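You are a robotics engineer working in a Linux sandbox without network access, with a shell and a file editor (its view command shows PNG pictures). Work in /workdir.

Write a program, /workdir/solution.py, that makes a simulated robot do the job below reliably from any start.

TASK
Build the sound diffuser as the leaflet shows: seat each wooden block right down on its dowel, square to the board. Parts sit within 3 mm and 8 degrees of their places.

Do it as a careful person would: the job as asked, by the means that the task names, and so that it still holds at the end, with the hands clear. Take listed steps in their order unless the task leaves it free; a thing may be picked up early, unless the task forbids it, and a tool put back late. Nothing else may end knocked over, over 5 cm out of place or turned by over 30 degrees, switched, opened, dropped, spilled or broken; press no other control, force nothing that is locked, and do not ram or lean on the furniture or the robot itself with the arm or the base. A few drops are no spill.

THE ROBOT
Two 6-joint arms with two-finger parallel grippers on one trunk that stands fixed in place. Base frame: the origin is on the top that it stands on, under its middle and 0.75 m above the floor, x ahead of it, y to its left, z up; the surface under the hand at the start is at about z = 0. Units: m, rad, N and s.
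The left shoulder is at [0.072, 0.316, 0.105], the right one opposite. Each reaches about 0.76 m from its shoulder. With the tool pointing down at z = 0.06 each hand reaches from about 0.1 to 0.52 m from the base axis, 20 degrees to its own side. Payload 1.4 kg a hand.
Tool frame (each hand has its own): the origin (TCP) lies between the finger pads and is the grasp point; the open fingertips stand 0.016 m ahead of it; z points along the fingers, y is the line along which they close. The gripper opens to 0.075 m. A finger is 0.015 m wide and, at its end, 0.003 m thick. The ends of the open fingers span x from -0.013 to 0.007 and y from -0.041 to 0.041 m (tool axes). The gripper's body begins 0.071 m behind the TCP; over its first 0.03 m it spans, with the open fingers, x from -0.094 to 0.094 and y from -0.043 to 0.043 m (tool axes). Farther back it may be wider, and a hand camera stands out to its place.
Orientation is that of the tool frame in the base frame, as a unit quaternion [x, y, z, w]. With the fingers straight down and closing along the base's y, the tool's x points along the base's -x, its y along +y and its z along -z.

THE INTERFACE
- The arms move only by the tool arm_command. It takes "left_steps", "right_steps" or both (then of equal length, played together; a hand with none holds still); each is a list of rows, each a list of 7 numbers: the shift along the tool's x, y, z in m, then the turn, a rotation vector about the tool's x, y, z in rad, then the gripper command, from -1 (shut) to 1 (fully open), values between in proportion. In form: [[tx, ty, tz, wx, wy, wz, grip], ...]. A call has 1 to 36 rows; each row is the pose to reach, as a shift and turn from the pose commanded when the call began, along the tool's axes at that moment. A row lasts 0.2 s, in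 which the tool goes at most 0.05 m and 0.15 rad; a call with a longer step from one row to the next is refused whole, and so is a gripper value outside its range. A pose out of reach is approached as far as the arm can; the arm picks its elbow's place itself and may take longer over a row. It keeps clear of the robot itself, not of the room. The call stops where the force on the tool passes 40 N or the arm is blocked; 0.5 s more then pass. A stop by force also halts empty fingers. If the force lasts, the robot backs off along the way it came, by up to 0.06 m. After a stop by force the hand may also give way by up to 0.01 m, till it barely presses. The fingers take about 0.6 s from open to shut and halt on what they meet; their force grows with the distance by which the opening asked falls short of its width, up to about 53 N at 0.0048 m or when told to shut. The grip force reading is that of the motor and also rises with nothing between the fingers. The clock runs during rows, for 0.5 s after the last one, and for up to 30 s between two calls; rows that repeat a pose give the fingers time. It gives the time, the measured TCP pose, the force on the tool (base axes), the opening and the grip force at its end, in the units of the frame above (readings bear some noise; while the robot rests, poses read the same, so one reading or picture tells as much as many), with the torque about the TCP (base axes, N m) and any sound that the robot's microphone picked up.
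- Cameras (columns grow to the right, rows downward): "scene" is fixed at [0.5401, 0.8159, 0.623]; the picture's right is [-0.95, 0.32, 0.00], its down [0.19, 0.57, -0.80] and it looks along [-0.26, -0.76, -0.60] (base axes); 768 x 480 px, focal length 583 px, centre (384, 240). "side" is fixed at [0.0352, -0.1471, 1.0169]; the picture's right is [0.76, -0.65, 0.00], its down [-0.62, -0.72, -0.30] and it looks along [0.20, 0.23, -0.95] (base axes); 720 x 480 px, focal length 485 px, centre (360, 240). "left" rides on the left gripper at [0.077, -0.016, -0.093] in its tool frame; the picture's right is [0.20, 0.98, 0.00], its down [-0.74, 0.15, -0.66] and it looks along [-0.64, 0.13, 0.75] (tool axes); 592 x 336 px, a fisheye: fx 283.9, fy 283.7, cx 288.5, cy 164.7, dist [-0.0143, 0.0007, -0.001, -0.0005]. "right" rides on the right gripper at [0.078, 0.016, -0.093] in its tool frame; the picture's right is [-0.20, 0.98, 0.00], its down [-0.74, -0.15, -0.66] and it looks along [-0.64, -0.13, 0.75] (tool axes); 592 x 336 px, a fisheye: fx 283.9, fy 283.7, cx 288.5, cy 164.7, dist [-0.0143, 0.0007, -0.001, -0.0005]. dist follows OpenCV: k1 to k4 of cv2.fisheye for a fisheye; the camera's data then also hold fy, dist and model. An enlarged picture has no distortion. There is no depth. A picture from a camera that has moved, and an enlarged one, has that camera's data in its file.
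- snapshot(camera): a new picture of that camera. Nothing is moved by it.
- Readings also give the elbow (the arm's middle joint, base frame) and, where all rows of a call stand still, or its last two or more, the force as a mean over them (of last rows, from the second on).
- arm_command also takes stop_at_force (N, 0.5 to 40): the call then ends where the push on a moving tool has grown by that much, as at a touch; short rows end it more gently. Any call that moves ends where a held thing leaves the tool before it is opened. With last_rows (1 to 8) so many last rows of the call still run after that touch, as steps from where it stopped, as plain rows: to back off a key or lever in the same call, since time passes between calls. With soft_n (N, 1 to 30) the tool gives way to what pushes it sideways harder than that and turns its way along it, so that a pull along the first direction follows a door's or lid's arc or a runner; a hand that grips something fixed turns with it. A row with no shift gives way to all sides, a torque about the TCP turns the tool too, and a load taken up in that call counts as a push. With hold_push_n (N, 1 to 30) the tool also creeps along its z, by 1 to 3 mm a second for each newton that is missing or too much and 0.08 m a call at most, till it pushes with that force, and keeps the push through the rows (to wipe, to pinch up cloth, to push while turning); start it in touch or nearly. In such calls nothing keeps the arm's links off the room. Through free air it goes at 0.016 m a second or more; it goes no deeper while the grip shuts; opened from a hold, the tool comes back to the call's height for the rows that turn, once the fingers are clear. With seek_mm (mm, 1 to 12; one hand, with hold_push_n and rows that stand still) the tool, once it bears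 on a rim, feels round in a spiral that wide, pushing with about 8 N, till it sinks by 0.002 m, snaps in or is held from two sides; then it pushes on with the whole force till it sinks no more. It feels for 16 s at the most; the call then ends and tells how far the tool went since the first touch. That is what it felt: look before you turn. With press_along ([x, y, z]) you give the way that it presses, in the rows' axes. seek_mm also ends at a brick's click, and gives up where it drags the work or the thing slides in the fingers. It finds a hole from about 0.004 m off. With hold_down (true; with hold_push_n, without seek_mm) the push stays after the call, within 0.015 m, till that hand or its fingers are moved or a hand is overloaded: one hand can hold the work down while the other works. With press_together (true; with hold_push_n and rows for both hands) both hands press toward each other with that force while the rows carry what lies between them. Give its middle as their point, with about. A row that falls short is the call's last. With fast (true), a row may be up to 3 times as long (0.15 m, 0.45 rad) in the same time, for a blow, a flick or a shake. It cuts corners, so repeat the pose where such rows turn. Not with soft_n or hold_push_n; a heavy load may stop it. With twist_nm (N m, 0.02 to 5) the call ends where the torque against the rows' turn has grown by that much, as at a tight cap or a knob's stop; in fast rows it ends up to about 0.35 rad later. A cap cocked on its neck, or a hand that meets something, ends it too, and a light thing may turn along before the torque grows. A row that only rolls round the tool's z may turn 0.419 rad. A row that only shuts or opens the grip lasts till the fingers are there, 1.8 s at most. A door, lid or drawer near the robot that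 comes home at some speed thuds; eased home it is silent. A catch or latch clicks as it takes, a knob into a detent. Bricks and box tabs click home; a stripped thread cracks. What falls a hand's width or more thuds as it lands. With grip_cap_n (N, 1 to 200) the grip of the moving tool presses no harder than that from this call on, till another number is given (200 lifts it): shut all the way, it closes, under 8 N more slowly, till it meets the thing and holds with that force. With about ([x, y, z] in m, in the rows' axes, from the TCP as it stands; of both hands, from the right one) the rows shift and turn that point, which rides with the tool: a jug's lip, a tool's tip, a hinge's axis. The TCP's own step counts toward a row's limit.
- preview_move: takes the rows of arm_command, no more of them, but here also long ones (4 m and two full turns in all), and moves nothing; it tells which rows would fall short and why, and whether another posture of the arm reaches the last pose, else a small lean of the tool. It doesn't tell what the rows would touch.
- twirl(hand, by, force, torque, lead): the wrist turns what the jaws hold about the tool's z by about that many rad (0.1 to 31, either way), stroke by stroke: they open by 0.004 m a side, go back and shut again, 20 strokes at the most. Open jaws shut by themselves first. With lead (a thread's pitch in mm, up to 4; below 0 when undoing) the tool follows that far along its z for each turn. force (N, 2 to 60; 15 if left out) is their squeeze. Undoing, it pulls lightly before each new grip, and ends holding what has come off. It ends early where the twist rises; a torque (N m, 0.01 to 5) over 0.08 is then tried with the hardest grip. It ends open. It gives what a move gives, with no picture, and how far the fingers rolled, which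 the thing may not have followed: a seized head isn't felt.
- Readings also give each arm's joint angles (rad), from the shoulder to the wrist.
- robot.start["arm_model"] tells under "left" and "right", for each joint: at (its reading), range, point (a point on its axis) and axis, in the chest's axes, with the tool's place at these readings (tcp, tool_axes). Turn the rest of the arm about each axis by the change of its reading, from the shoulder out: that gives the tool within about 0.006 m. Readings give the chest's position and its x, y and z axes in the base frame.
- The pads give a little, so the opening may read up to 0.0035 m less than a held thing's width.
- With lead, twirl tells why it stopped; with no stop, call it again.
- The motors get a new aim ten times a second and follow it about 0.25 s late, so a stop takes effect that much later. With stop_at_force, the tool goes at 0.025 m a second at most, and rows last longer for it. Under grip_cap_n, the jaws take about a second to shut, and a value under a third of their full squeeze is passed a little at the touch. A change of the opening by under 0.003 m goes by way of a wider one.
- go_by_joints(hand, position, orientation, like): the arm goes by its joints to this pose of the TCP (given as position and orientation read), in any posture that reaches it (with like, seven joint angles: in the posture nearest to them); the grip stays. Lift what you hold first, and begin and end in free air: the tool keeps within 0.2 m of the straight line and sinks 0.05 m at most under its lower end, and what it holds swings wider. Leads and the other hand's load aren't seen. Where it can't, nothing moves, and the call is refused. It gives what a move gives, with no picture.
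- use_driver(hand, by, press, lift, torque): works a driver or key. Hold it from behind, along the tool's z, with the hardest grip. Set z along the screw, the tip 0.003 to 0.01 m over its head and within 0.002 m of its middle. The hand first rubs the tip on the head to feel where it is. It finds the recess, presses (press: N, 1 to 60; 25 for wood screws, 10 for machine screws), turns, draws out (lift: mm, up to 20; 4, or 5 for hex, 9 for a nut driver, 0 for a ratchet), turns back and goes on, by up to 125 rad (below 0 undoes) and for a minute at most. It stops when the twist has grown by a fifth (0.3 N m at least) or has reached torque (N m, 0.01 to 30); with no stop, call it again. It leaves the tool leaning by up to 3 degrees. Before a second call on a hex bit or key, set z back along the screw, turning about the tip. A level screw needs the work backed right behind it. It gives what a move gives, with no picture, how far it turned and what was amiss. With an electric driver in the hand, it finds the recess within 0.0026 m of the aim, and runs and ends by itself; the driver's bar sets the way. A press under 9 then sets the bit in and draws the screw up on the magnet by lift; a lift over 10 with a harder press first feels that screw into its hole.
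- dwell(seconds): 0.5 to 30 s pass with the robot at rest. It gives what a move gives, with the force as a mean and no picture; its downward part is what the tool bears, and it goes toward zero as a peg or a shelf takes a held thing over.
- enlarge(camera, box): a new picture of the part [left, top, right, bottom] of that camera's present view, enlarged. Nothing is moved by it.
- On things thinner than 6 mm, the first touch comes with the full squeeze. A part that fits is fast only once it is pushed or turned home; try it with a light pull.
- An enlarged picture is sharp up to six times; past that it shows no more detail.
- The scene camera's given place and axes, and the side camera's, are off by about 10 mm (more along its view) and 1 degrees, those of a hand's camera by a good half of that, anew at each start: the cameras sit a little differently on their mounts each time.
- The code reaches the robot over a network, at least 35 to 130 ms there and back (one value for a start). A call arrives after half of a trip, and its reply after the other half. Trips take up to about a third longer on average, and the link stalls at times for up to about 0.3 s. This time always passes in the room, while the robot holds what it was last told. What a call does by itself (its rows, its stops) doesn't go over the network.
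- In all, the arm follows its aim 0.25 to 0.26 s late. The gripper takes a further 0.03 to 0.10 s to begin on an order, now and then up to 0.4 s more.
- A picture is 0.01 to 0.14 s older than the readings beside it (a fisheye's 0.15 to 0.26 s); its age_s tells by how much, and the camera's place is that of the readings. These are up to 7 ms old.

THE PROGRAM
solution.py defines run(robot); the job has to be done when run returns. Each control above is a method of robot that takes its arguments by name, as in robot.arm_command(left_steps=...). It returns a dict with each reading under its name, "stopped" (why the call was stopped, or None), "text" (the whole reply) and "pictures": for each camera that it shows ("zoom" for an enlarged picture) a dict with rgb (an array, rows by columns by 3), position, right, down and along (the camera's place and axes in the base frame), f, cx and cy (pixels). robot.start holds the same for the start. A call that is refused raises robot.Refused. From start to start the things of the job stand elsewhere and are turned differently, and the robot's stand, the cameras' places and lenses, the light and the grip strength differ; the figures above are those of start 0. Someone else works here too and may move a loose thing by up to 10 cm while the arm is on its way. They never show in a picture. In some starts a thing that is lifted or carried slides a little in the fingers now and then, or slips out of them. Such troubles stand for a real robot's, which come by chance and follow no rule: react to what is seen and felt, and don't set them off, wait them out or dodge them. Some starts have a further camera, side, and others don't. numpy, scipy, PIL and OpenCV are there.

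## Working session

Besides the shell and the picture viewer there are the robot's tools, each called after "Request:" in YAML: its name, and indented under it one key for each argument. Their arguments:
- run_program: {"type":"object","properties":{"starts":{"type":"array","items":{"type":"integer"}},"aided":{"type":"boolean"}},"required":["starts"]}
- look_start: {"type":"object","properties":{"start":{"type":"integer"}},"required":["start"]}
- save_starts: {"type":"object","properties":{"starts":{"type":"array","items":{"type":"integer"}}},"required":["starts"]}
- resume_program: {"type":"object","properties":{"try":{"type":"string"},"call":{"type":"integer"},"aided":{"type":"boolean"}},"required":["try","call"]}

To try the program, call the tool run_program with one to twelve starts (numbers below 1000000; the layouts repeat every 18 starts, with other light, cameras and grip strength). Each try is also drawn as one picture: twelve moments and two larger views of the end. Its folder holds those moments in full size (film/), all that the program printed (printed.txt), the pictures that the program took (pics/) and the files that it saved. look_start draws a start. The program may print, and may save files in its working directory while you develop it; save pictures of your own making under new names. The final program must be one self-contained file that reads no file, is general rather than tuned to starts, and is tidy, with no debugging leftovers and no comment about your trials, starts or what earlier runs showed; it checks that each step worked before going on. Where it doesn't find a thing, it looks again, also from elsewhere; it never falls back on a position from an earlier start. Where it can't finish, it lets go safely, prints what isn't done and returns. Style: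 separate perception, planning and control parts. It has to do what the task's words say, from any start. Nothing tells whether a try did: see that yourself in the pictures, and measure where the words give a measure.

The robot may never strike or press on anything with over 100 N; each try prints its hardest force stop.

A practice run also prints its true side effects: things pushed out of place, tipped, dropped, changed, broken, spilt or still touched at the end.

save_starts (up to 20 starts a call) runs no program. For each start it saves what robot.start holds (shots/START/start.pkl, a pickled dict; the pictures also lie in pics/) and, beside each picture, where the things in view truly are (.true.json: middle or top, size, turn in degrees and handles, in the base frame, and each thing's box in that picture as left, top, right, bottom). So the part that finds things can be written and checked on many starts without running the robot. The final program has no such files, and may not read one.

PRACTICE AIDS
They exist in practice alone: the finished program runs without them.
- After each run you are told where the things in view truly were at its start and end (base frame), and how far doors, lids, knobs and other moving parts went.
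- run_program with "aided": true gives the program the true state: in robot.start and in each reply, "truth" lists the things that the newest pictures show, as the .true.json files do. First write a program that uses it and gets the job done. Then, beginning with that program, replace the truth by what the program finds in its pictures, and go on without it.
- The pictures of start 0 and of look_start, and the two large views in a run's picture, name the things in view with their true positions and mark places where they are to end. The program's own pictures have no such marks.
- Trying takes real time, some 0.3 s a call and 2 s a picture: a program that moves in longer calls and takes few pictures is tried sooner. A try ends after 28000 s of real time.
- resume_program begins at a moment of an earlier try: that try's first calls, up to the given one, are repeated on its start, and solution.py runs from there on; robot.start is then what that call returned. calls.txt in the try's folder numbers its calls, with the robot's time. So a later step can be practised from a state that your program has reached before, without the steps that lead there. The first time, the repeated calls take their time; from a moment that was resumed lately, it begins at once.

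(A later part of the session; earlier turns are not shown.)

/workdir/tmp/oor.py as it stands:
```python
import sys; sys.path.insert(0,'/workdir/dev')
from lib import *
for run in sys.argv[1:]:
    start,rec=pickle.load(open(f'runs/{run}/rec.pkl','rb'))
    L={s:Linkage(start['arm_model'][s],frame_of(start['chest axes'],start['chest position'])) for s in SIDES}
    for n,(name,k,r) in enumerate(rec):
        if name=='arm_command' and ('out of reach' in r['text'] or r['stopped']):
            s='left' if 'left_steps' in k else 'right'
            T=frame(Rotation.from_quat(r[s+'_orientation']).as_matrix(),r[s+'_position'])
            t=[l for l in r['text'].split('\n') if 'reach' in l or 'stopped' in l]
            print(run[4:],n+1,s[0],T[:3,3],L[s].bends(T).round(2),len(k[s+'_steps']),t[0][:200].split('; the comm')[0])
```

Request:
run_program:
  starts: [54,39,41,44,47,49,50,43]
  aided: true

```text
start 54: the program ran to its end; ended at 648 s after 384 calls; force stops 0; side effects: none; picture: runs/016_start54/film.png
truly, at the start (base frame, m): short wooden block middle [0.13, -0.08, 0.015], turned 28.0 degrees; short wooden block middle [0.15, 0.382, 0.015], turned -58.0 degrees; short wooden block middle [0.231, 0.303, 0.015], turned -74.0 degrees; medium wooden block middle [0.285, 0.007, 0.028], turned -66.0 degrees; medium wooden block middle [0.231, 0.416, 0.028], turned -122.0 degrees; medium wooden block middle [0.338, -0.084, 0.028], turned -79.0 degrees; long wooden block middle [0.158, 0.217, 0.04], turned -13.0 degrees; long wooden block middle [0.45, 0.333, 0.04], turned -109.0 degrees; long wooden block middle [0.272, -0.085, 0.04], turned -51.0 degrees; long wooden block middle [0.356, 0.326, 0.04], turned -102.0 degrees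; longest wooden block middle [0.524, 0.417, 0.053], turned -109.0 degrees; longest wooden block middle [0.456, 0.438, 0.053], turned -109.0 degrees; longest wooden block middle [0.401, 0.017, 0.053], turned -98.0 degrees; head grille middle [0.41, -0.285, 0.035], turned -90.0 degrees; body sleeve middle [0.45, -0.195, 0.032], turned -90.0 degrees; transformer can middle [0.28, -0.285, 0.015], turned -90.0 degrees
truly, at the end (base frame, m): short wooden block middle [0.308, 0.242, 0.033], turned 90.0 degrees; short wooden block middle [0.391, 0.201, 0.033], turned 89.0 degrees; short wooden block middle [0.349, 0.159, 0.033], turned -90.0 degrees; medium wooden block middle [0.432, 0.201, 0.046], turned -90.0 degrees; medium wooden block middle [0.308, 0.118, 0.046], turned 180.0 degrees; medium wooden block middle [0.349, 0.242, 0.046], turned -91.0 degrees; long wooden block middle [0.308, 0.201, 0.058], turned 0.0 degrees; long wooden block middle [0.349, 0.118, 0.058], turned -90.0 degrees; long wooden block middle [0.432, 0.242, 0.058], turned -90.0 degrees; long wooden block middle [0.391, 0.159, 0.058], turned 180.0 degrees; longest wooden block middle [0.349, 0.201, 0.071], turned -90.0 degrees; longest wooden block middle [0.391, 0.118, 0.071], turned 180.0 degrees; longest wooden block middle [0.432, 0.159, 0.071], turned -90.0 degrees; transformer can middle [0.28, -0.285, 0.015], turned -90.0 degrees; microphone chassis on its stand middle [0.38, -0.42, 0.056], turned -90.0 degrees; head grille middle [0.41, -0.285, 0.035], turned -90.0 degrees
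384 All thirteen blocks are seated.

start 39: the program ran to its end; ended at 781 s after 425 calls; force stops 0; side effects: none; picture: runs/016_start39/film.png
truly, at the start (base frame, m): short wooden block middle [0.093, -0.067, 0.015], turned 169.0 degrees; short wooden block middle [0.163, 0.278, 0.015], turned -161.0 degrees; short wooden block middle [0.203, 0.142, 0.015], turned -59.0 degrees; medium wooden block middle [0.329, -0.123, 0.028], turned 9.0 degrees; medium wooden block middle [0.294, 0.433, 0.028], turned -36.0 degrees; medium wooden block middle [0.437, -0.192, 0.028], turned -30.0 degrees; long wooden block middle [0.128, 0.069, 0.04], turned -67.0 degrees; long wooden block middle [0.432, 0.261, 0.04], turned -96.0 degrees; long wooden block middle [0.363, -0.205, 0.04], turned -53.0 degrees; long wooden block middle [0.327, 0.277, 0.04], turned -107.0 degrees; longest wooden block middle [0.523, 0.308, 0.053], turned -45.0 degrees; longest wooden block middle [0.433, 0.359, 0.053], turned -60.0 degrees; longest wooden block middle [0.45, -0.084, 0.053], turned 20.0 degrees; body sleeve middle [0.45, -0.295, 0.032], turned -90.0 degrees; head grille middle [0.41, -0.385, 0.035], turned -90.0 degrees; trim ring middle [0.31, -0.295, 0.005], turned -90.0 degrees
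truly, at the end (base frame, m): short wooden block middle [0.39, 0.101, 0.033], turned -90.0 degrees; short wooden block middle [0.308, 0.142, 0.033], turned 90.0 degrees; short wooden block middle [0.349, 0.059, 0.033], turned -91.0 degrees; medium wooden block middle [0.349, 0.142, 0.046], turned 90.0 degrees; medium wooden block middle [0.432, 0.101, 0.046], turned -90.0 degrees; medium wooden block middle [0.308, 0.018, 0.046], turned -89.0 degrees; long wooden block middle [0.308, 0.101, 0.058], turned 90.0 degrees; long wooden block middle [0.432, 0.142, 0.058], turned 180.0 degrees; long wooden block middle [0.349, 0.018, 0.058], turned -90.0 degrees; long wooden block middle [0.391, 0.059, 0.058], turned -180.0 degrees; longest wooden block middle [0.432, 0.059, 0.071], turned -90.0 degrees; longest wooden block middle [0.349, 0.101, 0.071], turned -90.0 degrees; longest wooden block middle [0.391, 0.018, 0.071], turned 90.0 degrees; transformer can middle [0.28, -0.385, 0.015], turned -90.0 degrees; microphone chassis on its stand middle [0.38, -0.52, 0.056], turned -90.0 degrees; trim ring middle [0.31, -0.295, 0.005], turned -90.0 degrees
117 the right hand did not get to the short block: out of reach
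425 All thirteen blocks are seated.

start 41: the program ran to its end; ended at 814 s after 481 calls; force stops 0; side effects: none; picture: runs/016_start41/film.png
truly, at the start (base frame, m): short wooden block middle [0.176, -0.185, 0.015], turned -52.0 degrees; short wooden block middle [0.164, 0.315, 0.015], turned -107.0 degrees; short wooden block middle [0.204, 0.177, 0.015], turned 177.0 degrees; medium wooden block middle [0.279, -0.068, 0.028], turned -50.0 degrees; medium wooden block middle [0.372, 0.312, 0.028], turned -91.0 degrees; medium wooden block middle [0.481, -0.204, 0.028], turned -100.0 degrees; long wooden block middle [0.139, -0.023, 0.04], turned 13.0 degrees; long wooden block middle [0.426, 0.222, 0.04], turned -67.0 degrees; long wooden block middle [0.287, -0.174, 0.04], turned 10.0 degrees; long wooden block middle [0.335, 0.22, 0.04], turned -72.0 degrees; longest wooden block middle [0.494, 0.24, 0.053], turned 71.0 degrees; longest wooden block middle [0.434, 0.339, 0.053], turned 176.0 degrees; longest wooden block middle [0.462, -0.068, 0.053], turned 13.0 degrees; body sleeve middle [0.45, -0.295, 0.032], turned -90.0 degrees; head grille middle [0.41, -0.385, 0.035], turned -90.0 degrees; trim ring middle [0.31, -0.295, 0.005], turned -90.0 degrees
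truly, at the end (base frame, m): short wooden block middle [0.349, 0.06, 0.033], turned -90.0 degrees; short wooden block middle [0.308, 0.143, 0.033], turned 90.0 degrees; short wooden block middle [0.391, 0.102, 0.033], turned -180.0 degrees; medium wooden block middle [0.432, 0.101, 0.046], turned 0.0 degrees; medium wooden block middle [0.349, 0.143, 0.046], turned -90.0 degrees; medium wooden block middle [0.308, 0.019, 0.046], turned -180.0 degrees; long wooden block middle [0.349, 0.019, 0.058], turned -180.0 degrees; long wooden block middle [0.432, 0.143, 0.058], turned 180.0 degrees; long wooden block middle [0.308, 0.102, 0.058], turned 90.0 degrees; long wooden block middle [0.39, 0.06, 0.058], turned -90.0 degrees; longest wooden block middle [0.349, 0.102, 0.071], turned 89.0 degrees; longest wooden block middle [0.432, 0.06, 0.071], turned 180.0 degrees; longest wooden block middle [0.39, 0.019, 0.071], turned 1.0 degrees; transformer can middle [0.28, -0.385, 0.015], turned -90.0 degrees; microphone chassis on its stand middle [0.38, -0.52, 0.056], turned -90.0 degrees; trim ring middle [0.31, -0.295, 0.005], turned -90.0 degrees
207 the medium block left the left hand
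481 All thirteen blocks are seated.

start 44: the program ran to its end; ended at 702 s after 399 calls; force stops 0; side effects: none; picture: runs/016_start44/film.png
truly, at the start (base frame, m): short wooden block middle [0.191, -0.057, 0.015], turned 96.0 degrees; short wooden block middle [0.183, 0.283, 0.015], turned -58.0 degrees; short wooden block middle [0.258, 0.321, 0.015], turned -120.0 degrees; medium wooden block middle [0.422, -0.059, 0.028], turned -128.0 degrees; medium wooden block middle [0.3, 0.468, 0.028], turned -47.0 degrees; medium wooden block middle [0.466, -0.149, 0.028], turned -71.0 degrees; long wooden block middle [0.13, 0.065, 0.04], turned -103.0 degrees; long wooden block middle [0.415, 0.313, 0.04], turned -96.0 degrees; long wooden block middle [0.347, -0.125, 0.04], turned -15.0 degrees; long wooden block middle [0.348, 0.34, 0.04], turned -95.0 degrees; longest wooden block middle [0.474, 0.307, 0.053], turned -89.0 degrees; longest wooden block middle [0.461, 0.429, 0.053], turned -125.0 degrees; longest wooden block middle [0.497, -0.054, 0.053], turned 104.0 degrees; head grille middle [0.41, -0.335, 0.035], turned -90.0 degrees; body sleeve middle [0.45, -0.245, 0.032], turned -90.0 degrees; trim ring middle [0.31, -0.245, 0.005], turned -90.0 degrees
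truly, at the end (base frame, m): short wooden block middle [0.391, 0.151, 0.033], turned -179.0 degrees; short wooden block middle [0.308, 0.192, 0.033], turned 179.0 degrees; short wooden block middle [0.349, 0.109, 0.033], turned 90.0 degrees; medium wooden block middle [0.432, 0.151, 0.046], turned -90.0 degrees; medium wooden block middle [0.349, 0.192, 0.046], turned -90.0 degrees; medium wooden block middle [0.308, 0.068, 0.046], turned -90.0 degrees; long wooden block middle [0.432, 0.192, 0.058], turned -90.0 degrees; long wooden block middle [0.391, 0.11, 0.058], turned -90.0 degrees; long wooden block middle [0.349, 0.068, 0.058], turned -90.0 degrees; long wooden block middle [0.308, 0.151, 0.058], turned -90.0 degrees; longest wooden block middle [0.432, 0.109, 0.071], turned -90.0 degrees; longest wooden block middle [0.349, 0.151, 0.071], turned -180.0 degrees; longest wooden block middle [0.391, 0.068, 0.071], turned 90.0 degrees; transformer can middle [0.28, -0.335, 0.015], turned -90.0 degrees; microphone chassis on its stand middle [0.38, -0.47, 0.056], turned -90.0 degrees; head grille middle [0.41, -0.335, 0.035], turned -90.0 degrees
399 All thirteen blocks are seated.

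start 47: the program ran to its end; ended at 715 s after 420 calls; force stops 0; side effects: none; picture: runs/016_start47/film.png
truly, at the start (base frame, m): short wooden block middle [0.159, -0.136, 0.015], turned 143.0 degrees; short wooden block middle [0.15, 0.27, 0.015], turned -44.0 degrees; short wooden block middle [0.251, 0.227, 0.015], turned -116.0 degrees; medium wooden block middle [0.209, -0.039, 0.028], turned -96.0 degrees; medium wooden block middle [0.174, 0.367, 0.028], turned 139.0 degrees; medium wooden block middle [0.435, -0.171, 0.028], turned -111.0 degrees; long wooden block middle [0.198, 0.041, 0.04], turned 37.0 degrees; long wooden block middle [0.447, 0.278, 0.04], turned -82.0 degrees; long wooden block middle [0.241, -0.208, 0.04], turned 160.0 degrees; long wooden block middle [0.377, 0.219, 0.04], turned -103.0 degrees; longest wooden block middle [0.514, 0.279, 0.053], turned -108.0 degrees; longest wooden block middle [0.475, 0.389, 0.053], turned 77.0 degrees; longest wooden block middle [0.415, -0.064, 0.053], turned 165.0 degrees; body sleeve middle [0.45, -0.295, 0.032], turned -90.0 degrees; head grille middle [0.41, -0.385, 0.035], turned -90.0 degrees; trim ring middle [0.31, -0.295, 0.005], turned -90.0 degrees
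truly, at the end (base frame, m): short wooden block middle [0.349, 0.059, 0.033], turned -90.0 degrees; short wooden block middle [0.391, 0.101, 0.033], turned 179.0 degrees; short wooden block middle [0.308, 0.142, 0.033], turned 180.0 degrees; medium wooden block middle [0.432, 0.1, 0.046], turned 0.0 degrees; medium wooden block middle [0.349, 0.142, 0.046], turned 180.0 degrees; medium wooden block middle [0.308, 0.018, 0.046], turned -90.0 degrees; long wooden block middle [0.391, 0.059, 0.058], turned 180.0 degrees; long wooden block middle [0.349, 0.018, 0.058], turned -90.0 degrees; long wooden block middle [0.308, 0.101, 0.058], turned 180.0 degrees; long wooden block middle [0.432, 0.142, 0.058], turned -90.0 degrees; longest wooden block middle [0.432, 0.059, 0.071], turned -90.0 degrees; longest wooden block middle [0.35, 0.101, 0.071], turned 90.0 degrees; longest wooden block middle [0.391, 0.018, 0.071], turned 90.0 degrees; transformer can middle [0.28, -0.385, 0.015], turned -90.0 degrees; microphone chassis on its stand middle [0.38, -0.52, 0.056], turned -90.0 degrees; trim ring middle [0.31, -0.295, 0.005], turned -90.0 degrees
420 All thirteen blocks are seated.

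start 49: the program ran to its end; ended at 909 s after 475 calls; force stops 0; side effects: none; picture: runs/016_start49/film.png
truly, at the start (base frame, m): short wooden block middle [0.071, -0.161, 0.015], turned 160.0 degrees; short wooden block middle [0.063, 0.145, 0.015], turned -89.0 degrees; short wooden block middle [0.156, 0.113, 0.015], turned -121.0 degrees; medium wooden block middle [0.277, -0.121, 0.028], turned -118.0 degrees; medium wooden block middle [0.263, 0.248, 0.028], turned -86.0 degrees; medium wooden block middle [0.388, -0.193, 0.028], turned -82.0 degrees; long wooden block middle [0.156, -0.143, 0.04], turned 15.0 degrees; long wooden block middle [0.347, 0.206, 0.04], turned -90.0 degrees; long wooden block middle [0.259, -0.252, 0.04], turned -15.0 degrees; long wooden block middle [0.268, 0.186, 0.04], turned -89.0 degrees; longest wooden block middle [0.435, 0.256, 0.053], turned -93.0 degrees; longest wooden block middle [0.305, 0.337, 0.053], turned 177.0 degrees; longest wooden block middle [0.394, -0.129, 0.053], turned -74.0 degrees; body sleeve middle [0.4, -0.345, 0.032], turned -90.0 degrees; head grille middle [0.36, -0.435, 0.035], turned -90.0 degrees; trim ring middle [0.26, -0.345, 0.005], turned -90.0 degrees
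truly, at the end (base frame, m): short wooden block middle [0.258, 0.092, 0.033], turned -90.0 degrees; short wooden block middle [0.299, 0.009, 0.033], turned 0.0 degrees; short wooden block middle [0.341, 0.051, 0.033], turned 90.0 degrees; medium wooden block middle [0.382, 0.051, 0.046], turned 0.0 degrees; medium wooden block middle [0.299, 0.092, 0.046], turned 0.0 degrees; medium wooden block middle [0.258, -0.032, 0.046], turned 90.0 degrees; long wooden block middle [0.258, 0.051, 0.058], turned -89.0 degrees; long wooden block middle [0.382, 0.092, 0.058], turned 180.0 degrees; long wooden block middle [0.299, -0.032, 0.058], turned -90.0 degrees; long wooden block middle [0.341, 0.009, 0.058], turned -90.0 degrees; longest wooden block middle [0.382, 0.009, 0.071], turned -90.0 degrees; longest wooden block middle [0.299, 0.051, 0.071], turned 180.0 degrees; longest wooden block middle [0.341, -0.032, 0.071], turned -91.0 degrees; transformer can middle [0.23, -0.435, 0.015], turned -90.0 degrees; trim ring middle [0.26, -0.345, 0.005], turned -90.0 degrees; head grille middle [0.36, -0.435, 0.035], turned -90.0 degrees
61 the right hand did not get to the short block: out of reach
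104 the left hand did not get to the short block: out of reach
113 the right arm was stopped on its way: out of reach
123 the left hand did not get to the short block: out of reach
130 the left hand did not get to the short block: out of reach
137 the left hand did not get to the short block: out of reach
174 there is no free way for the left arm
179 the right hand did not get to the short block: out of reach
475 All thirteen blocks are seated.

start 50: the program ran to its end; ended at 1055 s after 592 calls; force stops 0; side effects: none; picture: runs/016_start50/film.png
truly, at the start (base frame, m): short wooden block middle [0.17, -0.216, 0.015], turned 89.0 degrees; short wooden block middle [0.175, 0.266, 0.015], turned -76.0 degrees; short wooden block middle [0.243, 0.267, 0.015], turned -96.0 degrees; medium wooden block middle [0.294, -0.102, 0.028], turned -114.0 degrees; medium wooden block middle [0.334, 0.431, 0.028], turned -58.0 degrees; medium wooden block middle [0.297, -0.191, 0.028], turned -21.0 degrees; long wooden block middle [0.227, -0.089, 0.04], turned 71.0 degrees; long wooden block middle [0.473, 0.235, 0.04], turned -87.0 degrees; long wooden block middle [0.405, -0.074, 0.04], turned -119.0 degrees; long wooden block middle [0.337, 0.263, 0.04], turned -115.0 degrees; longest wooden block middle [0.476, 0.3, 0.053], turned -66.0 degrees; longest wooden block middle [0.396, 0.363, 0.053], turned -73.0 degrees; longest wooden block middle [0.472, -0.1, 0.053], turned 90.0 degrees; body sleeve middle [0.45, -0.295, 0.032], turned -90.0 degrees; head grille middle [0.41, -0.385, 0.035], turned -90.0 degrees; trim ring middle [0.31, -0.295, 0.005], turned -90.0 degrees
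truly, at the end (base frame, m): short wooden block middle [0.391, 0.101, 0.033], turned -180.0 degrees; short wooden block middle [0.308, 0.142, 0.033], turned 90.0 degrees; short wooden block middle [0.349, 0.059, 0.033], turned 90.0 degrees; medium wooden block middle [0.432, 0.101, 0.046], turned -90.0 degrees; medium wooden block middle [0.349, 0.142, 0.046], turned -90.0 degrees; medium wooden block middle [0.308, 0.017, 0.046], turned -90.0 degrees; long wooden block middle [0.432, 0.142, 0.058], turned 90.0 degrees; long wooden block middle [0.349, 0.018, 0.058], turned 0.0 degrees; long wooden block middle [0.308, 0.101, 0.058], turned 0.0 degrees; long wooden block middle [0.391, 0.059, 0.058], turned -179.0 degrees; longest wooden block middle [0.349, 0.101, 0.071], turned -180.0 degrees; longest wooden block middle [0.432, 0.059, 0.071], turned -90.0 degrees; longest wooden block middle [0.391, 0.018, 0.071], turned 91.0 degrees; transformer can middle [0.28, -0.385, 0.015], turned -90.0 degrees; trim ring middle [0.31, -0.295, 0.005], turned -90.0 degrees; microphone chassis on its stand middle [0.38, -0.52, 0.056], turned -90.0 degrees
95 the right hand did not get to the short block: out of reach
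414 the longest block left the left hand
515 the longest block left the left hand
592 All thirteen blocks are seated.

start 43: the program ran to its end; ended at 663 s after 386 calls; force stops 0; side effects: none; picture: runs/016_start43/film.png
truly, at the start (base frame, m): short wooden block middle [0.171, -0.08, 0.015], turned -66.0 degrees; short wooden block middle [0.168, 0.403, 0.015], turned -95.0 degrees; short wooden block middle [0.246, 0.395, 0.015], turned -104.0 degrees; medium wooden block middle [0.27, 0.037, 0.028], turned -79.0 degrees; medium wooden block middle [0.333, 0.529, 0.028], turned -106.0 degrees; medium wooden block middle [0.356, 0.0, 0.028], turned 116.0 degrees; long wooden block middle [0.177, 0.062, 0.04], turned -53.0 degrees; long wooden block middle [0.455, 0.38, 0.04], turned -88.0 degrees; long wooden block middle [0.3, -0.072, 0.04], turned -118.0 degrees; long wooden block middle [0.328, 0.326, 0.04], turned -72.0 degrees; longest wooden block middle [0.537, 0.412, 0.053], turned -71.0 degrees; longest wooden block middle [0.341, 0.414, 0.053], turned -101.0 degrees; longest wooden block middle [0.443, 0.037, 0.053], turned 117.0 degrees; head grille middle [0.41, -0.285, 0.035], turned -90.0 degrees; body sleeve middle [0.45, -0.195, 0.032], turned -90.0 degrees; transformer can middle [0.28, -0.285, 0.015], turned -90.0 degrees
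truly, at the end (base frame, m): short wooden block middle [0.391, 0.201, 0.033], turned 90.0 degrees; short wooden block middle [0.349, 0.159, 0.033], turned 89.0 degrees; short wooden block middle [0.308, 0.242, 0.033], turned -1.0 degrees; medium wooden block middle [0.349, 0.242, 0.046], turned -90.0 degrees; medium wooden block middle [0.308, 0.118, 0.046], turned -90.0 degrees; medium wooden block middle [0.433, 0.201, 0.046], turned 90.0 degrees; long wooden block middle [0.391, 0.159, 0.058], turned 0.0 degrees; long wooden block middle [0.308, 0.201, 0.058], turned -90.0 degrees; long wooden block middle [0.433, 0.242, 0.058], turned -90.0 degrees; long wooden block middle [0.349, 0.118, 0.058], turned -90.0 degrees; longest wooden block middle [0.35, 0.201, 0.071], turned -91.0 degrees; longest wooden block middle [0.391, 0.118, 0.071], turned 180.0 degrees; longest wooden block middle [0.432, 0.159, 0.071], turned 180.0 degrees; transformer can middle [0.28, -0.285, 0.015], turned -90.0 degrees; microphone chassis on its stand middle [0.38, -0.42, 0.056], turned -90.0 degrees; head grille middle [0.41, -0.285, 0.035], turned -90.0 degrees
386 All thirteen blocks are seated.
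```

```bash
cd /workdir; awk -F'[][ ]' '$2<=215' runs/016_start49/log.txt | grep -E "TAKE|!!!|preview|SEATED" | cut -c1-250; python3 tmp/oor.py 016_start49 016_start39 016_start50 | cut -c1-220; grep -c "lost:" runs/016_*/log.txt
```

```text
[55 114s] === TAKE right short [  84.6 -182.     0. ] [ -0.    0.  -20.3] tilt 10  to (1, 1) strain 4.9 heading 2
[61 159s] !!! the right hand did not get to the short block: out of reach
[62 160s] === TAKE right short [162.2  95.4   0. ] [ -0.   -0.  -31.1] tilt 18  to (1, 1) strain 0.1 heading 2
[92 207s] --- SEATED short@(1, 1) [-0.1  0.2  0.4] [0.2 0.  0.3]
[93 209s] === TAKE left short [ 67.5 125.7   0. ] [ 0.  -0.   0.8] tilt 18  to (3, 0) strain 1.9 heading -88
[104 237s] !!! the left hand did not get to the short block: out of reach
[105 239s] === TAKE right short [ 68.2 124.8   0. ] [ 0.  -0.   0.9] tilt 10  to (3, 0) strain 2.4 heading 2
[113 266s] !!! the right arm was stopped on its way: out of reach
[113 266s] === TAKE left short [ 68.2 124.8   0. ] [ 0.  -0.   0.9] tilt 10  to (3, 0) strain 2.4 heading -88
[123 290s] !!! the left hand did not get to the short block: out of reach
[124 292s] === TAKE left short [ 68.5 125.4   0. ] [-0.  -0.   0.7] tilt 20  to (3, 0) strain 4.4 heading 2
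[130 300s] !!! the left hand did not get to the short block: out of reach
[131 302s] === TAKE left short [ 67.2 126.1   0. ] [ 0.  -0.   0.7] tilt 26  to (2, 2) strain 4.7 heading -88
[137 317s] !!! the left hand did not get to the short block: out of reach
[137 317s] === TAKE right short [ 67.8 125.7   0. ] [-0.   0.   0.9] tilt 0  to (2, 2) strain 5.5 heading 92
[165 376s] --- SEATED short@(2, 2) [ 0.2 -0.2  0.5] [ 0.  -0.2 -0.3]
[167 376s] === TAKE left short [  85.1 -181.8    0. ] [  0.   -0.  -19.9] tilt 10  to (3, 0) strain 7.2 heading -88
[171 388s]    preview left hand would fall short: row 30 (row 30: the arm would meet the other arm; short by 0.028 m and 0.035 rad; no clear posture reaches the last pose from here; it does with the tool turned by [-0.244, 0.07, -0.052] rad about the
[172 388s]    preview left hand would fall short: row 30 (row 30: the arm would meet the other arm; short by 0.027 m and 0.017 rad; no clear posture reaches the last pose from here; it does with the tool turned by [-0.244, 0.07, -0.052] rad about the
[173 388s]    preview left hand would fall short: row 30 (row 30: the arm would meet the other arm; short by 0.026 m and 0.035 rad; no clear posture reaches the last pose from here; it does with the tool turned by [-0.244, 0.07, -0.052] rad about the
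[174 388s]    preview left hand would fall short: row 30 (row 30: the arm would meet the other arm; short by 0.029 m and 0.035 rad; no clear posture reaches the last pose from here; it does with the tool turned by [-0.244, 0.07, -0.052] rad about the
[174 388s] !!! there is no free way for the left arm
[174 388s] === TAKE right short [  85.1 -181.8    0. ] [  0.   -0.  -19.9] tilt 10  to (3, 0) strain 7.2 heading 2
[179 401s] !!! the right hand did not get to the short block: out of reach
[180 402s] === TAKE left short [  84.7 -181.2    0. ] [ -0.    0.  -20.3] tilt 26  to (3, 0) strain 7.2 heading 2
[207 456s] --- SEATED short@(3, 0) [ 0.2 -0.   0.4] [ 0.3 -0.  -0.8]
[207 456s] === TAKE left medium [ 290.4 -135.7    0. ] [ -0.   0. -28.] tilt 18  to (0, 1) strain 0.0 heading 2
start49 61 r [ 0.092 -0.173  0.076] [ 1.44 -0.52  2.14  1.53  0.16  1.39] 4 right hand out of reach, approached as far as the arm can: row 1 (row 1: the arm would meet the robot's body; short by 0.011 m and 0.0 rad)
start49 104 l [0.073 0.15  0.045] [-1.44 -0.43  2.22  1.39 -0.3  -1.64] 5 left hand out of reach, approached as far as the arm can: row 2 (row 2: the arm would meet the robot's body; short by 0.006 m and 0.0 rad)
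start49 113 r [0.072 0.133 0.082] [ 1.51  0.72  0.75  1.7  -0.17 -1.46] 17 right hand out of reach, approached as far as the arm can: row 15 (row 15: the arm would meet the other arm; short by 0.004 m and 0.0 rad)
start49 123 l [0.065 0.144 0.037] [-1.44 -0.45  2.27  1.29  0.17  1.52] 5 left hand out of reach, approached as far as the arm can: row 3 (row 3: the arm would meet the robot's body; short by 0.006 m and 0.0 rad)
start49 130 l [0.068 0.148 0.038] [-0.95 -0.17  2.21  1.32 -0.29  0.99] 5 left hand out of reach, approached as far as the arm can: row 3 (row 3: the arm would meet the robot's body; short by 0.011 m and 0.0 rad)
start49 137 l [0.082 0.153 0.058] [-1.24 -0.38  2.15  1.52 -0.41 -1.86] 4 left hand out of reach, approached as far as the arm can: row 2 (row 2: the arm would meet the robot's body; short by 0.004 m and 0.0 rad)
start49 179 r [ 0.075 -0.172  0.075] [ 1.34 -0.51  2.14  1.58 -0.18 -1.65] 5 right hand out of reach, approached as far as the arm can: row 2 (row 2: the arm would meet the robot's body; short by 0.012 m and 0.0 rad)
start49 203 l [0.257 0.093 0.055] [-0.91 -0.1   1.97  0.95  0.37  0.91] 15 stopped in row 15 (left hand): the force on the tool changed by as much as was asked
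start39 117 r [0.165 0.276 0.036] [1.31 0.8  0.98 0.63 0.41 0.49] 5 right hand out of reach, approached as far as the arm can: row 3 (row 3: the arm would meet the other arm; short by 0.005 m and 0.0 rad)
start50 95 r [0.166 0.267 0.052] [1.33 0.87 0.72 0.95 0.28 0.4 ] 5 right hand out of reach, approached as far as the arm can: row 2 (row 2: the arm would meet the other arm; short by 0.003 m and 0.0 rad)
start50 414 l [0.411 0.206 0.238] [-0.29  0.13  1.02  1.5   0.15  0.36] 22 stopped in row 10 (left hand): the held thing left the tool
start50 515 l [ 0.179 -0.011  0.138] [-1.   -0.52  2.38  0.08 -0.48 -0.28] 18 stopped in row 18 (left hand): the held thing left the tool
runs/016_start39/log.txt:0
runs/016_start41/log.txt:0
runs/016_start43/log.txt:0
runs/016_start44/log.txt:0
runs/016_start47/log.txt:7
runs/016_start49/log.txt:6
runs/016_start50/log.txt:6
runs/016_start54/log.txt:0
```

```bash
cd /workdir && ls runs/014_start30 | grep -v fallen; grep -n -i -E "drop|side" runs/014_start30/*.txt | grep -v "^runs/014_start30/log" | cut -c1-250 | head; grep -E "@@@|left the|SEATED|TAKE.*long" runs/014_start30/log.txt | cut -c1-170 | tail -42
```

```text
calls.txt
dbg
film
film.png
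loads.pkl
log.txt
pics
printed.txt
rec.pkl
solution.py
runs/014_start30/printed.txt:1:114 injected drop
runs/014_start30/printed.txt:2:177 injected drop
runs/014_start30/printed.txt:5:421 injected drop
runs/014_start30/printed.txt:7:710 injected drop
runs/014_start30/printed.txt:8:880 injected drop
[283 512s]    cmd l 25 [-77.9 -30.4 -39.5  56.   19.1  42.6] {} F [1.4 1.1 1.2] w 0.0 stopped in row 25 (left hand): the held thing left the tool; the commanded pose is n
[283 512s] !!! the medium block left the left hand
[323 596s] === TAKE left long [169.2   4.1   0. ] [ 0.   0.  -1.7] tilt 18  to [320. -90.] strain 0.0 heading -45
[408 753s] --- SEATED medium@(2, 0) [ 0.2 -0.1  0.1] [0.4 0.  0.1]
[408 753s] === TAKE left long [239.2 -91.2  -0. ] [ 0.  -0.   0.3] tilt 26  to (0, 0) strain 0.1 heading -90
[421 779s] @@@ DROPPED long from [431.2 161.2 214.5] tilt 8
[435 806s] === TAKE left long [468.  285.8  20. ] [ -5.3 -57.  -42.2] tilt 90 FALLEN z [-0.09, -1.0, -0.0] goal z [-0.0, -1.0, 0.0] to [160. 110.] strain 2.1 heading -90
[446 834s] !!! the long block left the left hand
[464 871s] === TAKE left long [467.7 286.7  20. ] [  4.8 -57.1   5.5] tilt 97 FALLEN z [0.08, -1.0, -0.0] goal z [0.5, 0.87, 0.0] to [160.  50.] strain 2.1 heading -120
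[487 926s] === TAKE left long [139.2  15.1  20. ] [29.2 49.3 -5. ] tilt 52 FALLEN z [0.51, 0.86, -0.0] goal z [0.0, 0.0, 1.0] to [180.  10.] strain 0.0 heading 60
[490 933s] === TAKE right long [179.8  84.2  20. ] [-28.8 -49.5 -42.3] tilt 52 FALLEN z [-0.5, -0.86, 0.0] goal z [0.0, 0.0, 1.0] to [140. -30.] strain 0.0 heading -60
[516 986s] === TAKE left long [284.8 213.    0. ] [-0.   0.   0.3] tilt 26  to (0, 0) strain 0.2 heading -90
[582 1153s] === TAKE left long [319.5 -89.8   0. ] [ 0.  -0.  44.3] tilt 26  to (0, 0) strain 0.1 heading -90
[609 1216s] --- SEATED long@(0, 0) [ 0.2  0.2 -0.2] [-0.1 -0.1  0.2]
[610 1218s] === TAKE left long [334.  239.6   0. ] [-0.  -0.  22.4] tilt 18  to (1, 2) strain 0.0 heading 0
[633 1253s] --- SEATED long@(1, 2) [ 0.1 -0.1 -0.3] [ 0.3  0.1 -0.2]
[692 1414s] === TAKE left long [137.9 -26.6   0. ] [ 0.   0.  30.7] tilt 18  to (2, 3) strain 0.0 heading 0
[710 1466s] @@@ DROPPED long from [360.3   8.8 154.3] tilt -13
[723 1486s] === TAKE right long [ 322.4 -200.5    0. ] [-0.   0.  14.5] tilt 18  to (3, 1) strain 0.0 heading 90
[751 1540s] --- SEATED long@(3, 1) [ 0.4 -0.1 -0.2] [0.1 0.4 0.3]
[752 1543s] === TAKE right long [ 381.  -112.1   20. ] [-54.3 -18.2  18.5] tilt 45 FALLEN z [-0.95, -0.32, -0.0] goal z [0.0, 0.0, 1.0] to [ 300. -110.] strain 0.0 headin
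[774 1581s] === TAKE left long [528.3 350.6  -0. ] [ -0.   -0.  -25.2] tilt 18  to (2, 3) strain 0.0 heading 0
[839 1742s] === TAKE right long [ 299.6 -108.9    0. ] [-0.  -0.   0.1] tilt 18  to (2, 3) strain 0.0 heading 0
[862 1787s] --- SEATED long@(2, 3) [ 0.2  0.2 -0.1] [ 0.1  0.  -0.3]
[862 1787s] === TAKE left longest [568.7 290.1  -0. ] [ 0.  -0.  39.2] tilt 34  to (0, 2) strain 0.7 heading 0
[880 1818s] @@@ DROPPED longest from [516.7 331.2 237.2] tilt 15
[910 1896s] === TAKE left longest [479.8 303.2  20. ] [  7.  -56.9  24.2] tilt 105 FALLEN z [0.12, -0.99, 0.0] goal z [-0.5, -0.87, 0.0] to [240. 290.] strain 2.3 heading
[934 1946s] === TAKE right longest [264.3 333.7  20. ] [-28.8 -49.6  13.6] tilt 45 FALLEN z [-0.5, -0.86, 0.0] goal z [0.0, 0.0, 1.0] to [180. -10.] strain 0.0 heading -6
[959 1996s] === TAKE left longest [399.7 400.5  -0. ] [  0.  -0. -40.] tilt 26  to (0, 2) strain 0.1 heading 0
[984 2035s] --- SEATED longest@(0, 2) [ 0.3 -0.1 -0.1] [ 0.1  0.  -0.4]
[984 2035s] === TAKE right longest [427.6 -85.2   0. ] [  0.    0.  -30.4] tilt 26  to (1, 3) strain 0.5 heading 0
[1011 2080s] --- SEATED longest@(1, 3) [ 0.1  0.  -0.2] [-0.  -0.  -0.6]
[1011 2080s] === TAKE left longest [181.9  -7.1   0. ] [ 0.   0.  30.1] tilt 18  to (2, 1) strain 0.1 heading 0
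[1025 2107s]    cmd l 6 [ -6.8   0.8 -24.    0.    0.   -0. ] {} F [-1.1  0.8 -0.5] w 0.0 stopped in row 6 (left hand): the held thing left the tool; the commanded pose i
[1025 2107s] !!! the longest block left the left hand
[1038 2128s] === TAKE left longest [180.3  -6.8  -0. ] [ 0. -0. 29.] tilt 26  to (2, 1) strain 0.1 heading 0
[1054 2156s]    cmd l 15 [ -76.9  184.6 -157.1  -25.4  -28.9  -50.9] {} F [ 1.5 -1.   3. ] w 0.0 stopped in row 13 (left hand): the held thing left the tool; the commande
[1054 2156s] !!! the longest block left the left hand
[1095 2251s] === TAKE left longest [230.7 -19.2  20. ] [-56.8  -7.7 -35.6] tilt 82 FALLEN z [-0.99, -0.13, -0.0] goal z [-0.5, -0.87, 0.0] to [160.  30.] strain 2.0 headi
[1117 2291s] === TAKE right longest [186.7  76.5  20. ] [-28.9 -49.5 -22.2] tilt 60 FALLEN z [-0.5, -0.86, -0.0] goal z [0.0, 0.0, 1.0] to [200. -50.] strain 0.1 heading 
[1141 2341s] === TAKE left longest [199.7 -47.7  -0. ] [ 0.   0.  29.7] tilt 26  to (2, 1) strain 0.1 heading 0
[1171 2392s] --- SEATED longest@(2, 1) [-0.1  0.1 -0.1] [ 0.  0. -1.]
```

```bash
cd /workdir && printf 'def run(robot):\n    robot.dwell(seconds=1)\n' > solution.py
```

```text
(no output)
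```

Request:
resume_program:
  try: "014_start30"
  call: 430

```text
start 30: the program ran to its end; ended at 800 s after 1 calls; force stops 0; side effects: none; picture: runs/017_start30/film.png
truly, at the start (base frame, m): short wooden block middle [0.1, -0.086, 0.015], turned 93.0 degrees; short wooden block middle [0.193, 0.324, 0.015], turned -63.0 degrees; short wooden block middle [0.168, 0.143, 0.015], turned -45.0 degrees; medium wooden block middle [0.351, -0.075, 0.028], turned -90.0 degrees; medium wooden block middle [0.334, 0.305, 0.028], turned 96.0 degrees; medium wooden block middle [0.453, -0.188, 0.028], turned -49.0 degrees; long wooden block middle [0.171, 0.0, 0.04], turned -92.0 degrees; long wooden block middle [0.41, 0.28, 0.04], turned -121.0 degrees; long wooden block middle [0.323, -0.204, 0.04], turned 15.0 degrees; long wooden block middle [0.335, 0.234, 0.04], turned -67.0 degrees; longest wooden block middle [0.569, 0.285, 0.053], turned -51.0 degrees; longest wooden block middle [0.399, 0.388, 0.053], turned 140.0 degrees; longest wooden block middle [0.428, -0.089, 0.053], turned 60.0 degrees; body sleeve middle [0.45, -0.295, 0.032], turned -90.0 degrees; head grille middle [0.41, -0.385, 0.035], turned -90.0 degrees; trim ring middle [0.31, -0.295, 0.005], turned -90.0 degrees
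truly, at the end (base frame, m): short wooden block middle [0.349, 0.059, 0.033], turned 89.0 degrees; short wooden block middle [0.391, 0.101, 0.033], turned 0.0 degrees; short wooden block middle [0.308, 0.142, 0.033], turned -90.0 degrees; medium wooden block middle [0.432, 0.101, 0.046], turned -90.0 degrees; medium wooden block middle [0.349, 0.142, 0.046], turned 0.0 degrees; medium wooden block middle [0.308, 0.018, 0.046], turned 0.0 degrees; long wooden block middle [0.32, -0.094, 0.04], turned -46.0 degrees; long wooden block middle [0.465, 0.241, 0.02], turned -97.0 degrees; long wooden block middle [0.323, -0.204, 0.04], turned 15.0 degrees; long wooden block middle [0.335, 0.234, 0.04], turned -67.0 degrees; longest wooden block middle [0.569, 0.285, 0.053], turned -51.0 degrees; longest wooden block middle [0.4, 0.395, 0.053], turned 142.0 degrees; longest wooden block middle [0.428, -0.089, 0.053], turned 60.0 degrees; diffuser back board middle [0.37, 0.08, 0.017], turned -90.0 degrees; transformer can middle [0.28, -0.385, 0.015], turned -90.0 degrees; microphone chassis on its stand middle [0.38, -0.52, 0.056], turned -90.0 degrees
```

Request:
resume_program:
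  try: "014_start30"
  call: 460

```text
start 30: the program ran to its end; ended at 869 s after 1 calls; force stops 0; side effects: none; picture: runs/018_start30/film.png
truly, at the start (base frame, m): short wooden block middle [0.1, -0.086, 0.015], turned 93.0 degrees; short wooden block middle [0.193, 0.324, 0.015], turned -63.0 degrees; short wooden block middle [0.168, 0.143, 0.015], turned -45.0 degrees; medium wooden block middle [0.351, -0.075, 0.028], turned -90.0 degrees; medium wooden block middle [0.334, 0.305, 0.028], turned 96.0 degrees; medium wooden block middle [0.453, -0.188, 0.028], turned -49.0 degrees; long wooden block middle [0.171, 0.0, 0.04], turned -92.0 degrees; long wooden block middle [0.41, 0.28, 0.04], turned -121.0 degrees; long wooden block middle [0.323, -0.204, 0.04], turned 15.0 degrees; long wooden block middle [0.335, 0.234, 0.04], turned -67.0 degrees; longest wooden block middle [0.569, 0.285, 0.053], turned -51.0 degrees; longest wooden block middle [0.399, 0.388, 0.053], turned 140.0 degrees; longest wooden block middle [0.428, -0.089, 0.053], turned 60.0 degrees; body sleeve middle [0.45, -0.295, 0.032], turned -90.0 degrees; head grille middle [0.41, -0.385, 0.035], turned -90.0 degrees; trim ring middle [0.31, -0.295, 0.005], turned -90.0 degrees
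truly, at the end (base frame, m): short wooden block middle [0.349, 0.059, 0.033], turned 89.0 degrees; short wooden block middle [0.391, 0.101, 0.033], turned 0.0 degrees; short wooden block middle [0.308, 0.142, 0.033], turned -90.0 degrees; medium wooden block middle [0.432, 0.101, 0.046], turned -90.0 degrees; medium wooden block middle [0.349, 0.142, 0.046], turned 0.0 degrees; medium wooden block middle [0.308, 0.018, 0.046], turned 0.0 degrees; long wooden block middle [0.32, -0.094, 0.04], turned -46.0 degrees; long wooden block middle [0.465, 0.241, 0.02], turned -98.0 degrees; long wooden block middle [0.323, -0.204, 0.04], turned 15.0 degrees; long wooden block middle [0.335, 0.234, 0.04], turned -67.0 degrees; longest wooden block middle [0.569, 0.285, 0.053], turned -51.0 degrees; longest wooden block middle [0.4, 0.395, 0.053], turned 142.0 degrees; longest wooden block middle [0.428, -0.089, 0.053], turned 60.0 degrees; transformer can middle [0.28, -0.385, 0.015], turned -90.0 degrees; diffuser back board middle [0.37, 0.08, 0.017], turned -90.0 degrees; microphone chassis on its stand middle [0.38, -0.52, 0.056], turned -90.0 degrees
```

Request:
resume_program:
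  try: "014_start30"
  call: 690

```text
start 30: the program ran to its end; ended at 1412 s after 1 calls; force stops 0; side effects: none; picture: runs/019_start30/film.png
truly, at the start (base frame, m): short wooden block middle [0.1, -0.086, 0.015], turned 93.0 degrees; short wooden block middle [0.193, 0.324, 0.015], turned -63.0 degrees; short wooden block middle [0.168, 0.143, 0.015], turned -45.0 degrees; medium wooden block middle [0.351, -0.075, 0.028], turned -90.0 degrees; medium wooden block middle [0.334, 0.305, 0.028], turned 96.0 degrees; medium wooden block middle [0.453, -0.188, 0.028], turned -49.0 degrees; long wooden block middle [0.171, 0.0, 0.04], turned -92.0 degrees; long wooden block middle [0.41, 0.28, 0.04], turned -121.0 degrees; long wooden block middle [0.323, -0.204, 0.04], turned 15.0 degrees; long wooden block middle [0.335, 0.234, 0.04], turned -67.0 degrees; longest wooden block middle [0.569, 0.285, 0.053], turned -51.0 degrees; longest wooden block middle [0.399, 0.388, 0.053], turned 140.0 degrees; longest wooden block middle [0.428, -0.089, 0.053], turned 60.0 degrees; body sleeve middle [0.45, -0.295, 0.032], turned -90.0 degrees; head grille middle [0.41, -0.385, 0.035], turned -90.0 degrees; trim ring middle [0.31, -0.295, 0.005], turned -90.0 degrees
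truly, at the end (base frame, m): short wooden block middle [0.349, 0.059, 0.033], turned 89.0 degrees; short wooden block middle [0.391, 0.101, 0.033], turned 0.0 degrees; short wooden block middle [0.308, 0.142, 0.033], turned -90.0 degrees; medium wooden block middle [0.432, 0.101, 0.046], turned -90.0 degrees; medium wooden block middle [0.349, 0.142, 0.046], turned 0.0 degrees; medium wooden block middle [0.308, 0.018, 0.046], turned 0.0 degrees; long wooden block middle [0.432, 0.142, 0.058], turned -90.0 degrees; long wooden block middle [0.139, -0.029, 0.04], turned 120.0 degrees; long wooden block middle [0.323, -0.204, 0.04], turned 15.0 degrees; long wooden block middle [0.391, 0.059, 0.058], turned -90.0 degrees; longest wooden block middle [0.569, 0.285, 0.053], turned -51.0 degrees; longest wooden block middle [0.4, 0.395, 0.053], turned 142.0 degrees; longest wooden block middle [0.428, -0.089, 0.053], turned 60.0 degrees; diffuser leaflet middle [0.619, 0.004, 0.133], turned -93.0 degrees; body sleeve middle [0.45, -0.295, 0.032], turned -90.0 degrees; diffuser back board middle [0.37, 0.08, 0.017], turned -90.0 degrees
```

Request:
resume_program:
  try: "014_start30"
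  call: 720

```text
start 30: the program ran to its end; ended at 1482 s after 1 calls; force stops 0; side effects: none; picture: runs/020_start30/film.png
truly, at the start (base frame, m): short wooden block middle [0.1, -0.086, 0.015], turned 93.0 degrees; short wooden block middle [0.193, 0.324, 0.015], turned -63.0 degrees; short wooden block middle [0.168, 0.143, 0.015], turned -45.0 degrees; medium wooden block middle [0.351, -0.075, 0.028], turned -90.0 degrees; medium wooden block middle [0.334, 0.305, 0.028], turned 96.0 degrees; medium wooden block middle [0.453, -0.188, 0.028], turned -49.0 degrees; long wooden block middle [0.171, 0.0, 0.04], turned -92.0 degrees; long wooden block middle [0.41, 0.28, 0.04], turned -121.0 degrees; long wooden block middle [0.323, -0.204, 0.04], turned 15.0 degrees; long wooden block middle [0.335, 0.234, 0.04], turned -67.0 degrees; longest wooden block middle [0.569, 0.285, 0.053], turned -51.0 degrees; longest wooden block middle [0.399, 0.388, 0.053], turned 140.0 degrees; longest wooden block middle [0.428, -0.089, 0.053], turned 60.0 degrees; body sleeve middle [0.45, -0.295, 0.032], turned -90.0 degrees; head grille middle [0.41, -0.385, 0.035], turned -90.0 degrees; trim ring middle [0.31, -0.295, 0.005], turned -90.0 degrees
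truly, at the end (base frame, m): short wooden block middle [0.349, 0.059, 0.033], turned 89.0 degrees; short wooden block middle [0.391, 0.101, 0.033], turned 0.0 degrees; short wooden block middle [0.308, 0.142, 0.033], turned -90.0 degrees; medium wooden block middle [0.432, 0.101, 0.046], turned -90.0 degrees; medium wooden block middle [0.349, 0.142, 0.046], turned 0.0 degrees; medium wooden block middle [0.308, 0.018, 0.046], turned 0.0 degrees; long wooden block middle [0.432, 0.142, 0.058], turned -90.0 degrees; long wooden block middle [0.318, -0.115, 0.02], turned 70.0 degrees; long wooden block middle [0.323, -0.204, 0.04], turned 15.0 degrees; long wooden block middle [0.391, 0.059, 0.058], turned -90.0 degrees; longest wooden block middle [0.569, 0.285, 0.053], turned -51.0 degrees; longest wooden block middle [0.4, 0.395, 0.053], turned 142.0 degrees; longest wooden block middle [0.428, -0.089, 0.053], turned 60.0 degrees; diffuser back board middle [0.37, 0.08, 0.017], turned -90.0 degrees; transformer can middle [0.28, -0.385, 0.015], turned -90.0 degrees; microphone chassis on its stand middle [0.38, -0.52, 0.056], turned -90.0 degrees
```

Request:
resume_program:
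  try: "014_start30"
  call: 1036

```text
start 30: the program ran to its end; ended at 2124 s after 1 calls; force stops 0; side effects: none; picture: runs/021_start30/film.png
truly, at the start (base frame, m): short wooden block middle [0.1, -0.086, 0.015], turned 93.0 degrees; short wooden block middle [0.193, 0.324, 0.015], turned -63.0 degrees; short wooden block middle [0.168, 0.143, 0.015], turned -45.0 degrees; medium wooden block middle [0.351, -0.075, 0.028], turned -90.0 degrees; medium wooden block middle [0.334, 0.305, 0.028], turned 96.0 degrees; medium wooden block middle [0.453, -0.188, 0.028], turned -49.0 degrees; long wooden block middle [0.171, 0.0, 0.04], turned -92.0 degrees; long wooden block middle [0.41, 0.28, 0.04], turned -121.0 degrees; long wooden block middle [0.323, -0.204, 0.04], turned 15.0 degrees; long wooden block middle [0.335, 0.234, 0.04], turned -67.0 degrees; longest wooden block middle [0.569, 0.285, 0.053], turned -51.0 degrees; longest wooden block middle [0.399, 0.388, 0.053], turned 140.0 degrees; longest wooden block middle [0.428, -0.089, 0.053], turned 60.0 degrees; body sleeve middle [0.45, -0.295, 0.032], turned -90.0 degrees; head grille middle [0.41, -0.385, 0.035], turned -90.0 degrees; trim ring middle [0.31, -0.295, 0.005], turned -90.0 degrees
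truly, at the end (base frame, m): short wooden block middle [0.349, 0.06, 0.033], turned 89.0 degrees; short wooden block middle [0.391, 0.101, 0.033], turned 0.0 degrees; short wooden block middle [0.308, 0.142, 0.033], turned -90.0 degrees; medium wooden block middle [0.432, 0.101, 0.046], turned -90.0 degrees; medium wooden block middle [0.349, 0.142, 0.046], turned 0.0 degrees; medium wooden block middle [0.308, 0.018, 0.046], turned -2.0 degrees; long wooden block middle [0.432, 0.142, 0.058], turned -90.0 degrees; long wooden block middle [0.322, -0.114, 0.02], turned 46.0 degrees; long wooden block middle [0.307, 0.073, 0.062], turned 88.0 degrees; long wooden block middle [0.391, 0.059, 0.058], turned -90.0 degrees; longest wooden block middle [0.229, 0.283, 0.02], turned -38.0 degrees; longest wooden block middle [0.432, 0.059, 0.071], turned 89.0 degrees; longest wooden block middle [0.339, -0.043, 0.031], turned -64.0 degrees; red tape gun middle [0.164, 0.754, 0.029], turned 10.0 degrees; diffuser back board middle [0.37, 0.08, 0.017], turned -90.0 degrees; trim ring middle [0.31, -0.295, 0.005], turned -90.0 degrees
```

```bash
cd /workdir && grep -E -B1 -A1 "lost:|truth" runs/016_start47/log.txt | grep -v "load" | cut -c1-160 | grep -E -B2 -A2 "lost:" | head -40; for r in runs/016_*; do echo $r $(grep -c UNLOCATED $r/log.txt) $(grep -c "load False" $r/log.txt) $(grep "real time" $r/log.txt); done
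```

```text
[84 189s] === TAKE right short [ 167.7 -130.5    0. ] [  0.    0.  -36.9] tilt 18  to (2, 2) strain 0.1 heading 91
[86 193s]    truth medium wooden block [123.   6.  28.] yaw -107.0 tilt 0
[87 193s] look r ok moved [-1.2  0.7 -0.6  0.2  0.1  0. ]  lost:['medium']
[89 196s] look r ok moved [-0.1  0.   0.1 -0.  -0.1  0. ]  lost:['medium']
[91 198s] look r ok moved [-0.1  0.1  0.1  0.  -0.  -0. ]  lost:['medium']
[94 201s] look r ok moved [-0.  -0.1  0.  -0.   0.   0. ] short [ 168.  -129.2    0. ] [ -0.   -0.  -37.5] lost:['medium']
[95 203s] --- seat [array([-12. ,  -0.1,  35.7]), array([-4. , -0. , 20.7]), array([ 0. ,  0. , 20.7])]
[97 208s]    truth short wooden block [223. -29. 139.] yaw -173.0 tilt 10
[98 213s]    truth short wooden block [337.  61.  70.] yaw -90.0 tilt 1
[99 213s] look r ok moved [ 0.1  1.4 -0.  -0.2 -0.1  0.1] short@(2, 2) [-12.   -0.4  36.5] [-0.3  0.3 -0.2] lost:['medium']
[102 217s] look r ok moved [-0.1  0.4 -0.1  0.  -0.   0. ] short@(2, 2) [-0.3 -0.3 20.5] [-0.  -0.1  0. ] lost:['medium']
[107 225s] look r ok moved [-0.1 -0.1 -0.5 -0.   0.  -0. ]  lost:['medium']
[107 225s] --- SEATED short@(2, 2) [-0.1 -0.  -0.3] [ 0.  -0.2  0.3]
--
runs/016_start39 2 0 [425 781s] real time 805 cpu 127
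runs/016_start41 1 0 [481 814s] real time 865 cpu 146
runs/016_start43 2 0 [386 663s] real time 746 cpu 130
runs/016_start44 1 0 [399 702s] real time 725 cpu 108
runs/016_start47 1 1 [420 715s] real time 741 cpu 115
runs/016_start49 0 1 [475 909s] real time 818 cpu 121
runs/016_start50 5 1 [592 1055s] real time 1001 cpu 167
runs/016_start54 1 0 [384 648s] real time 734 cpu 119
```

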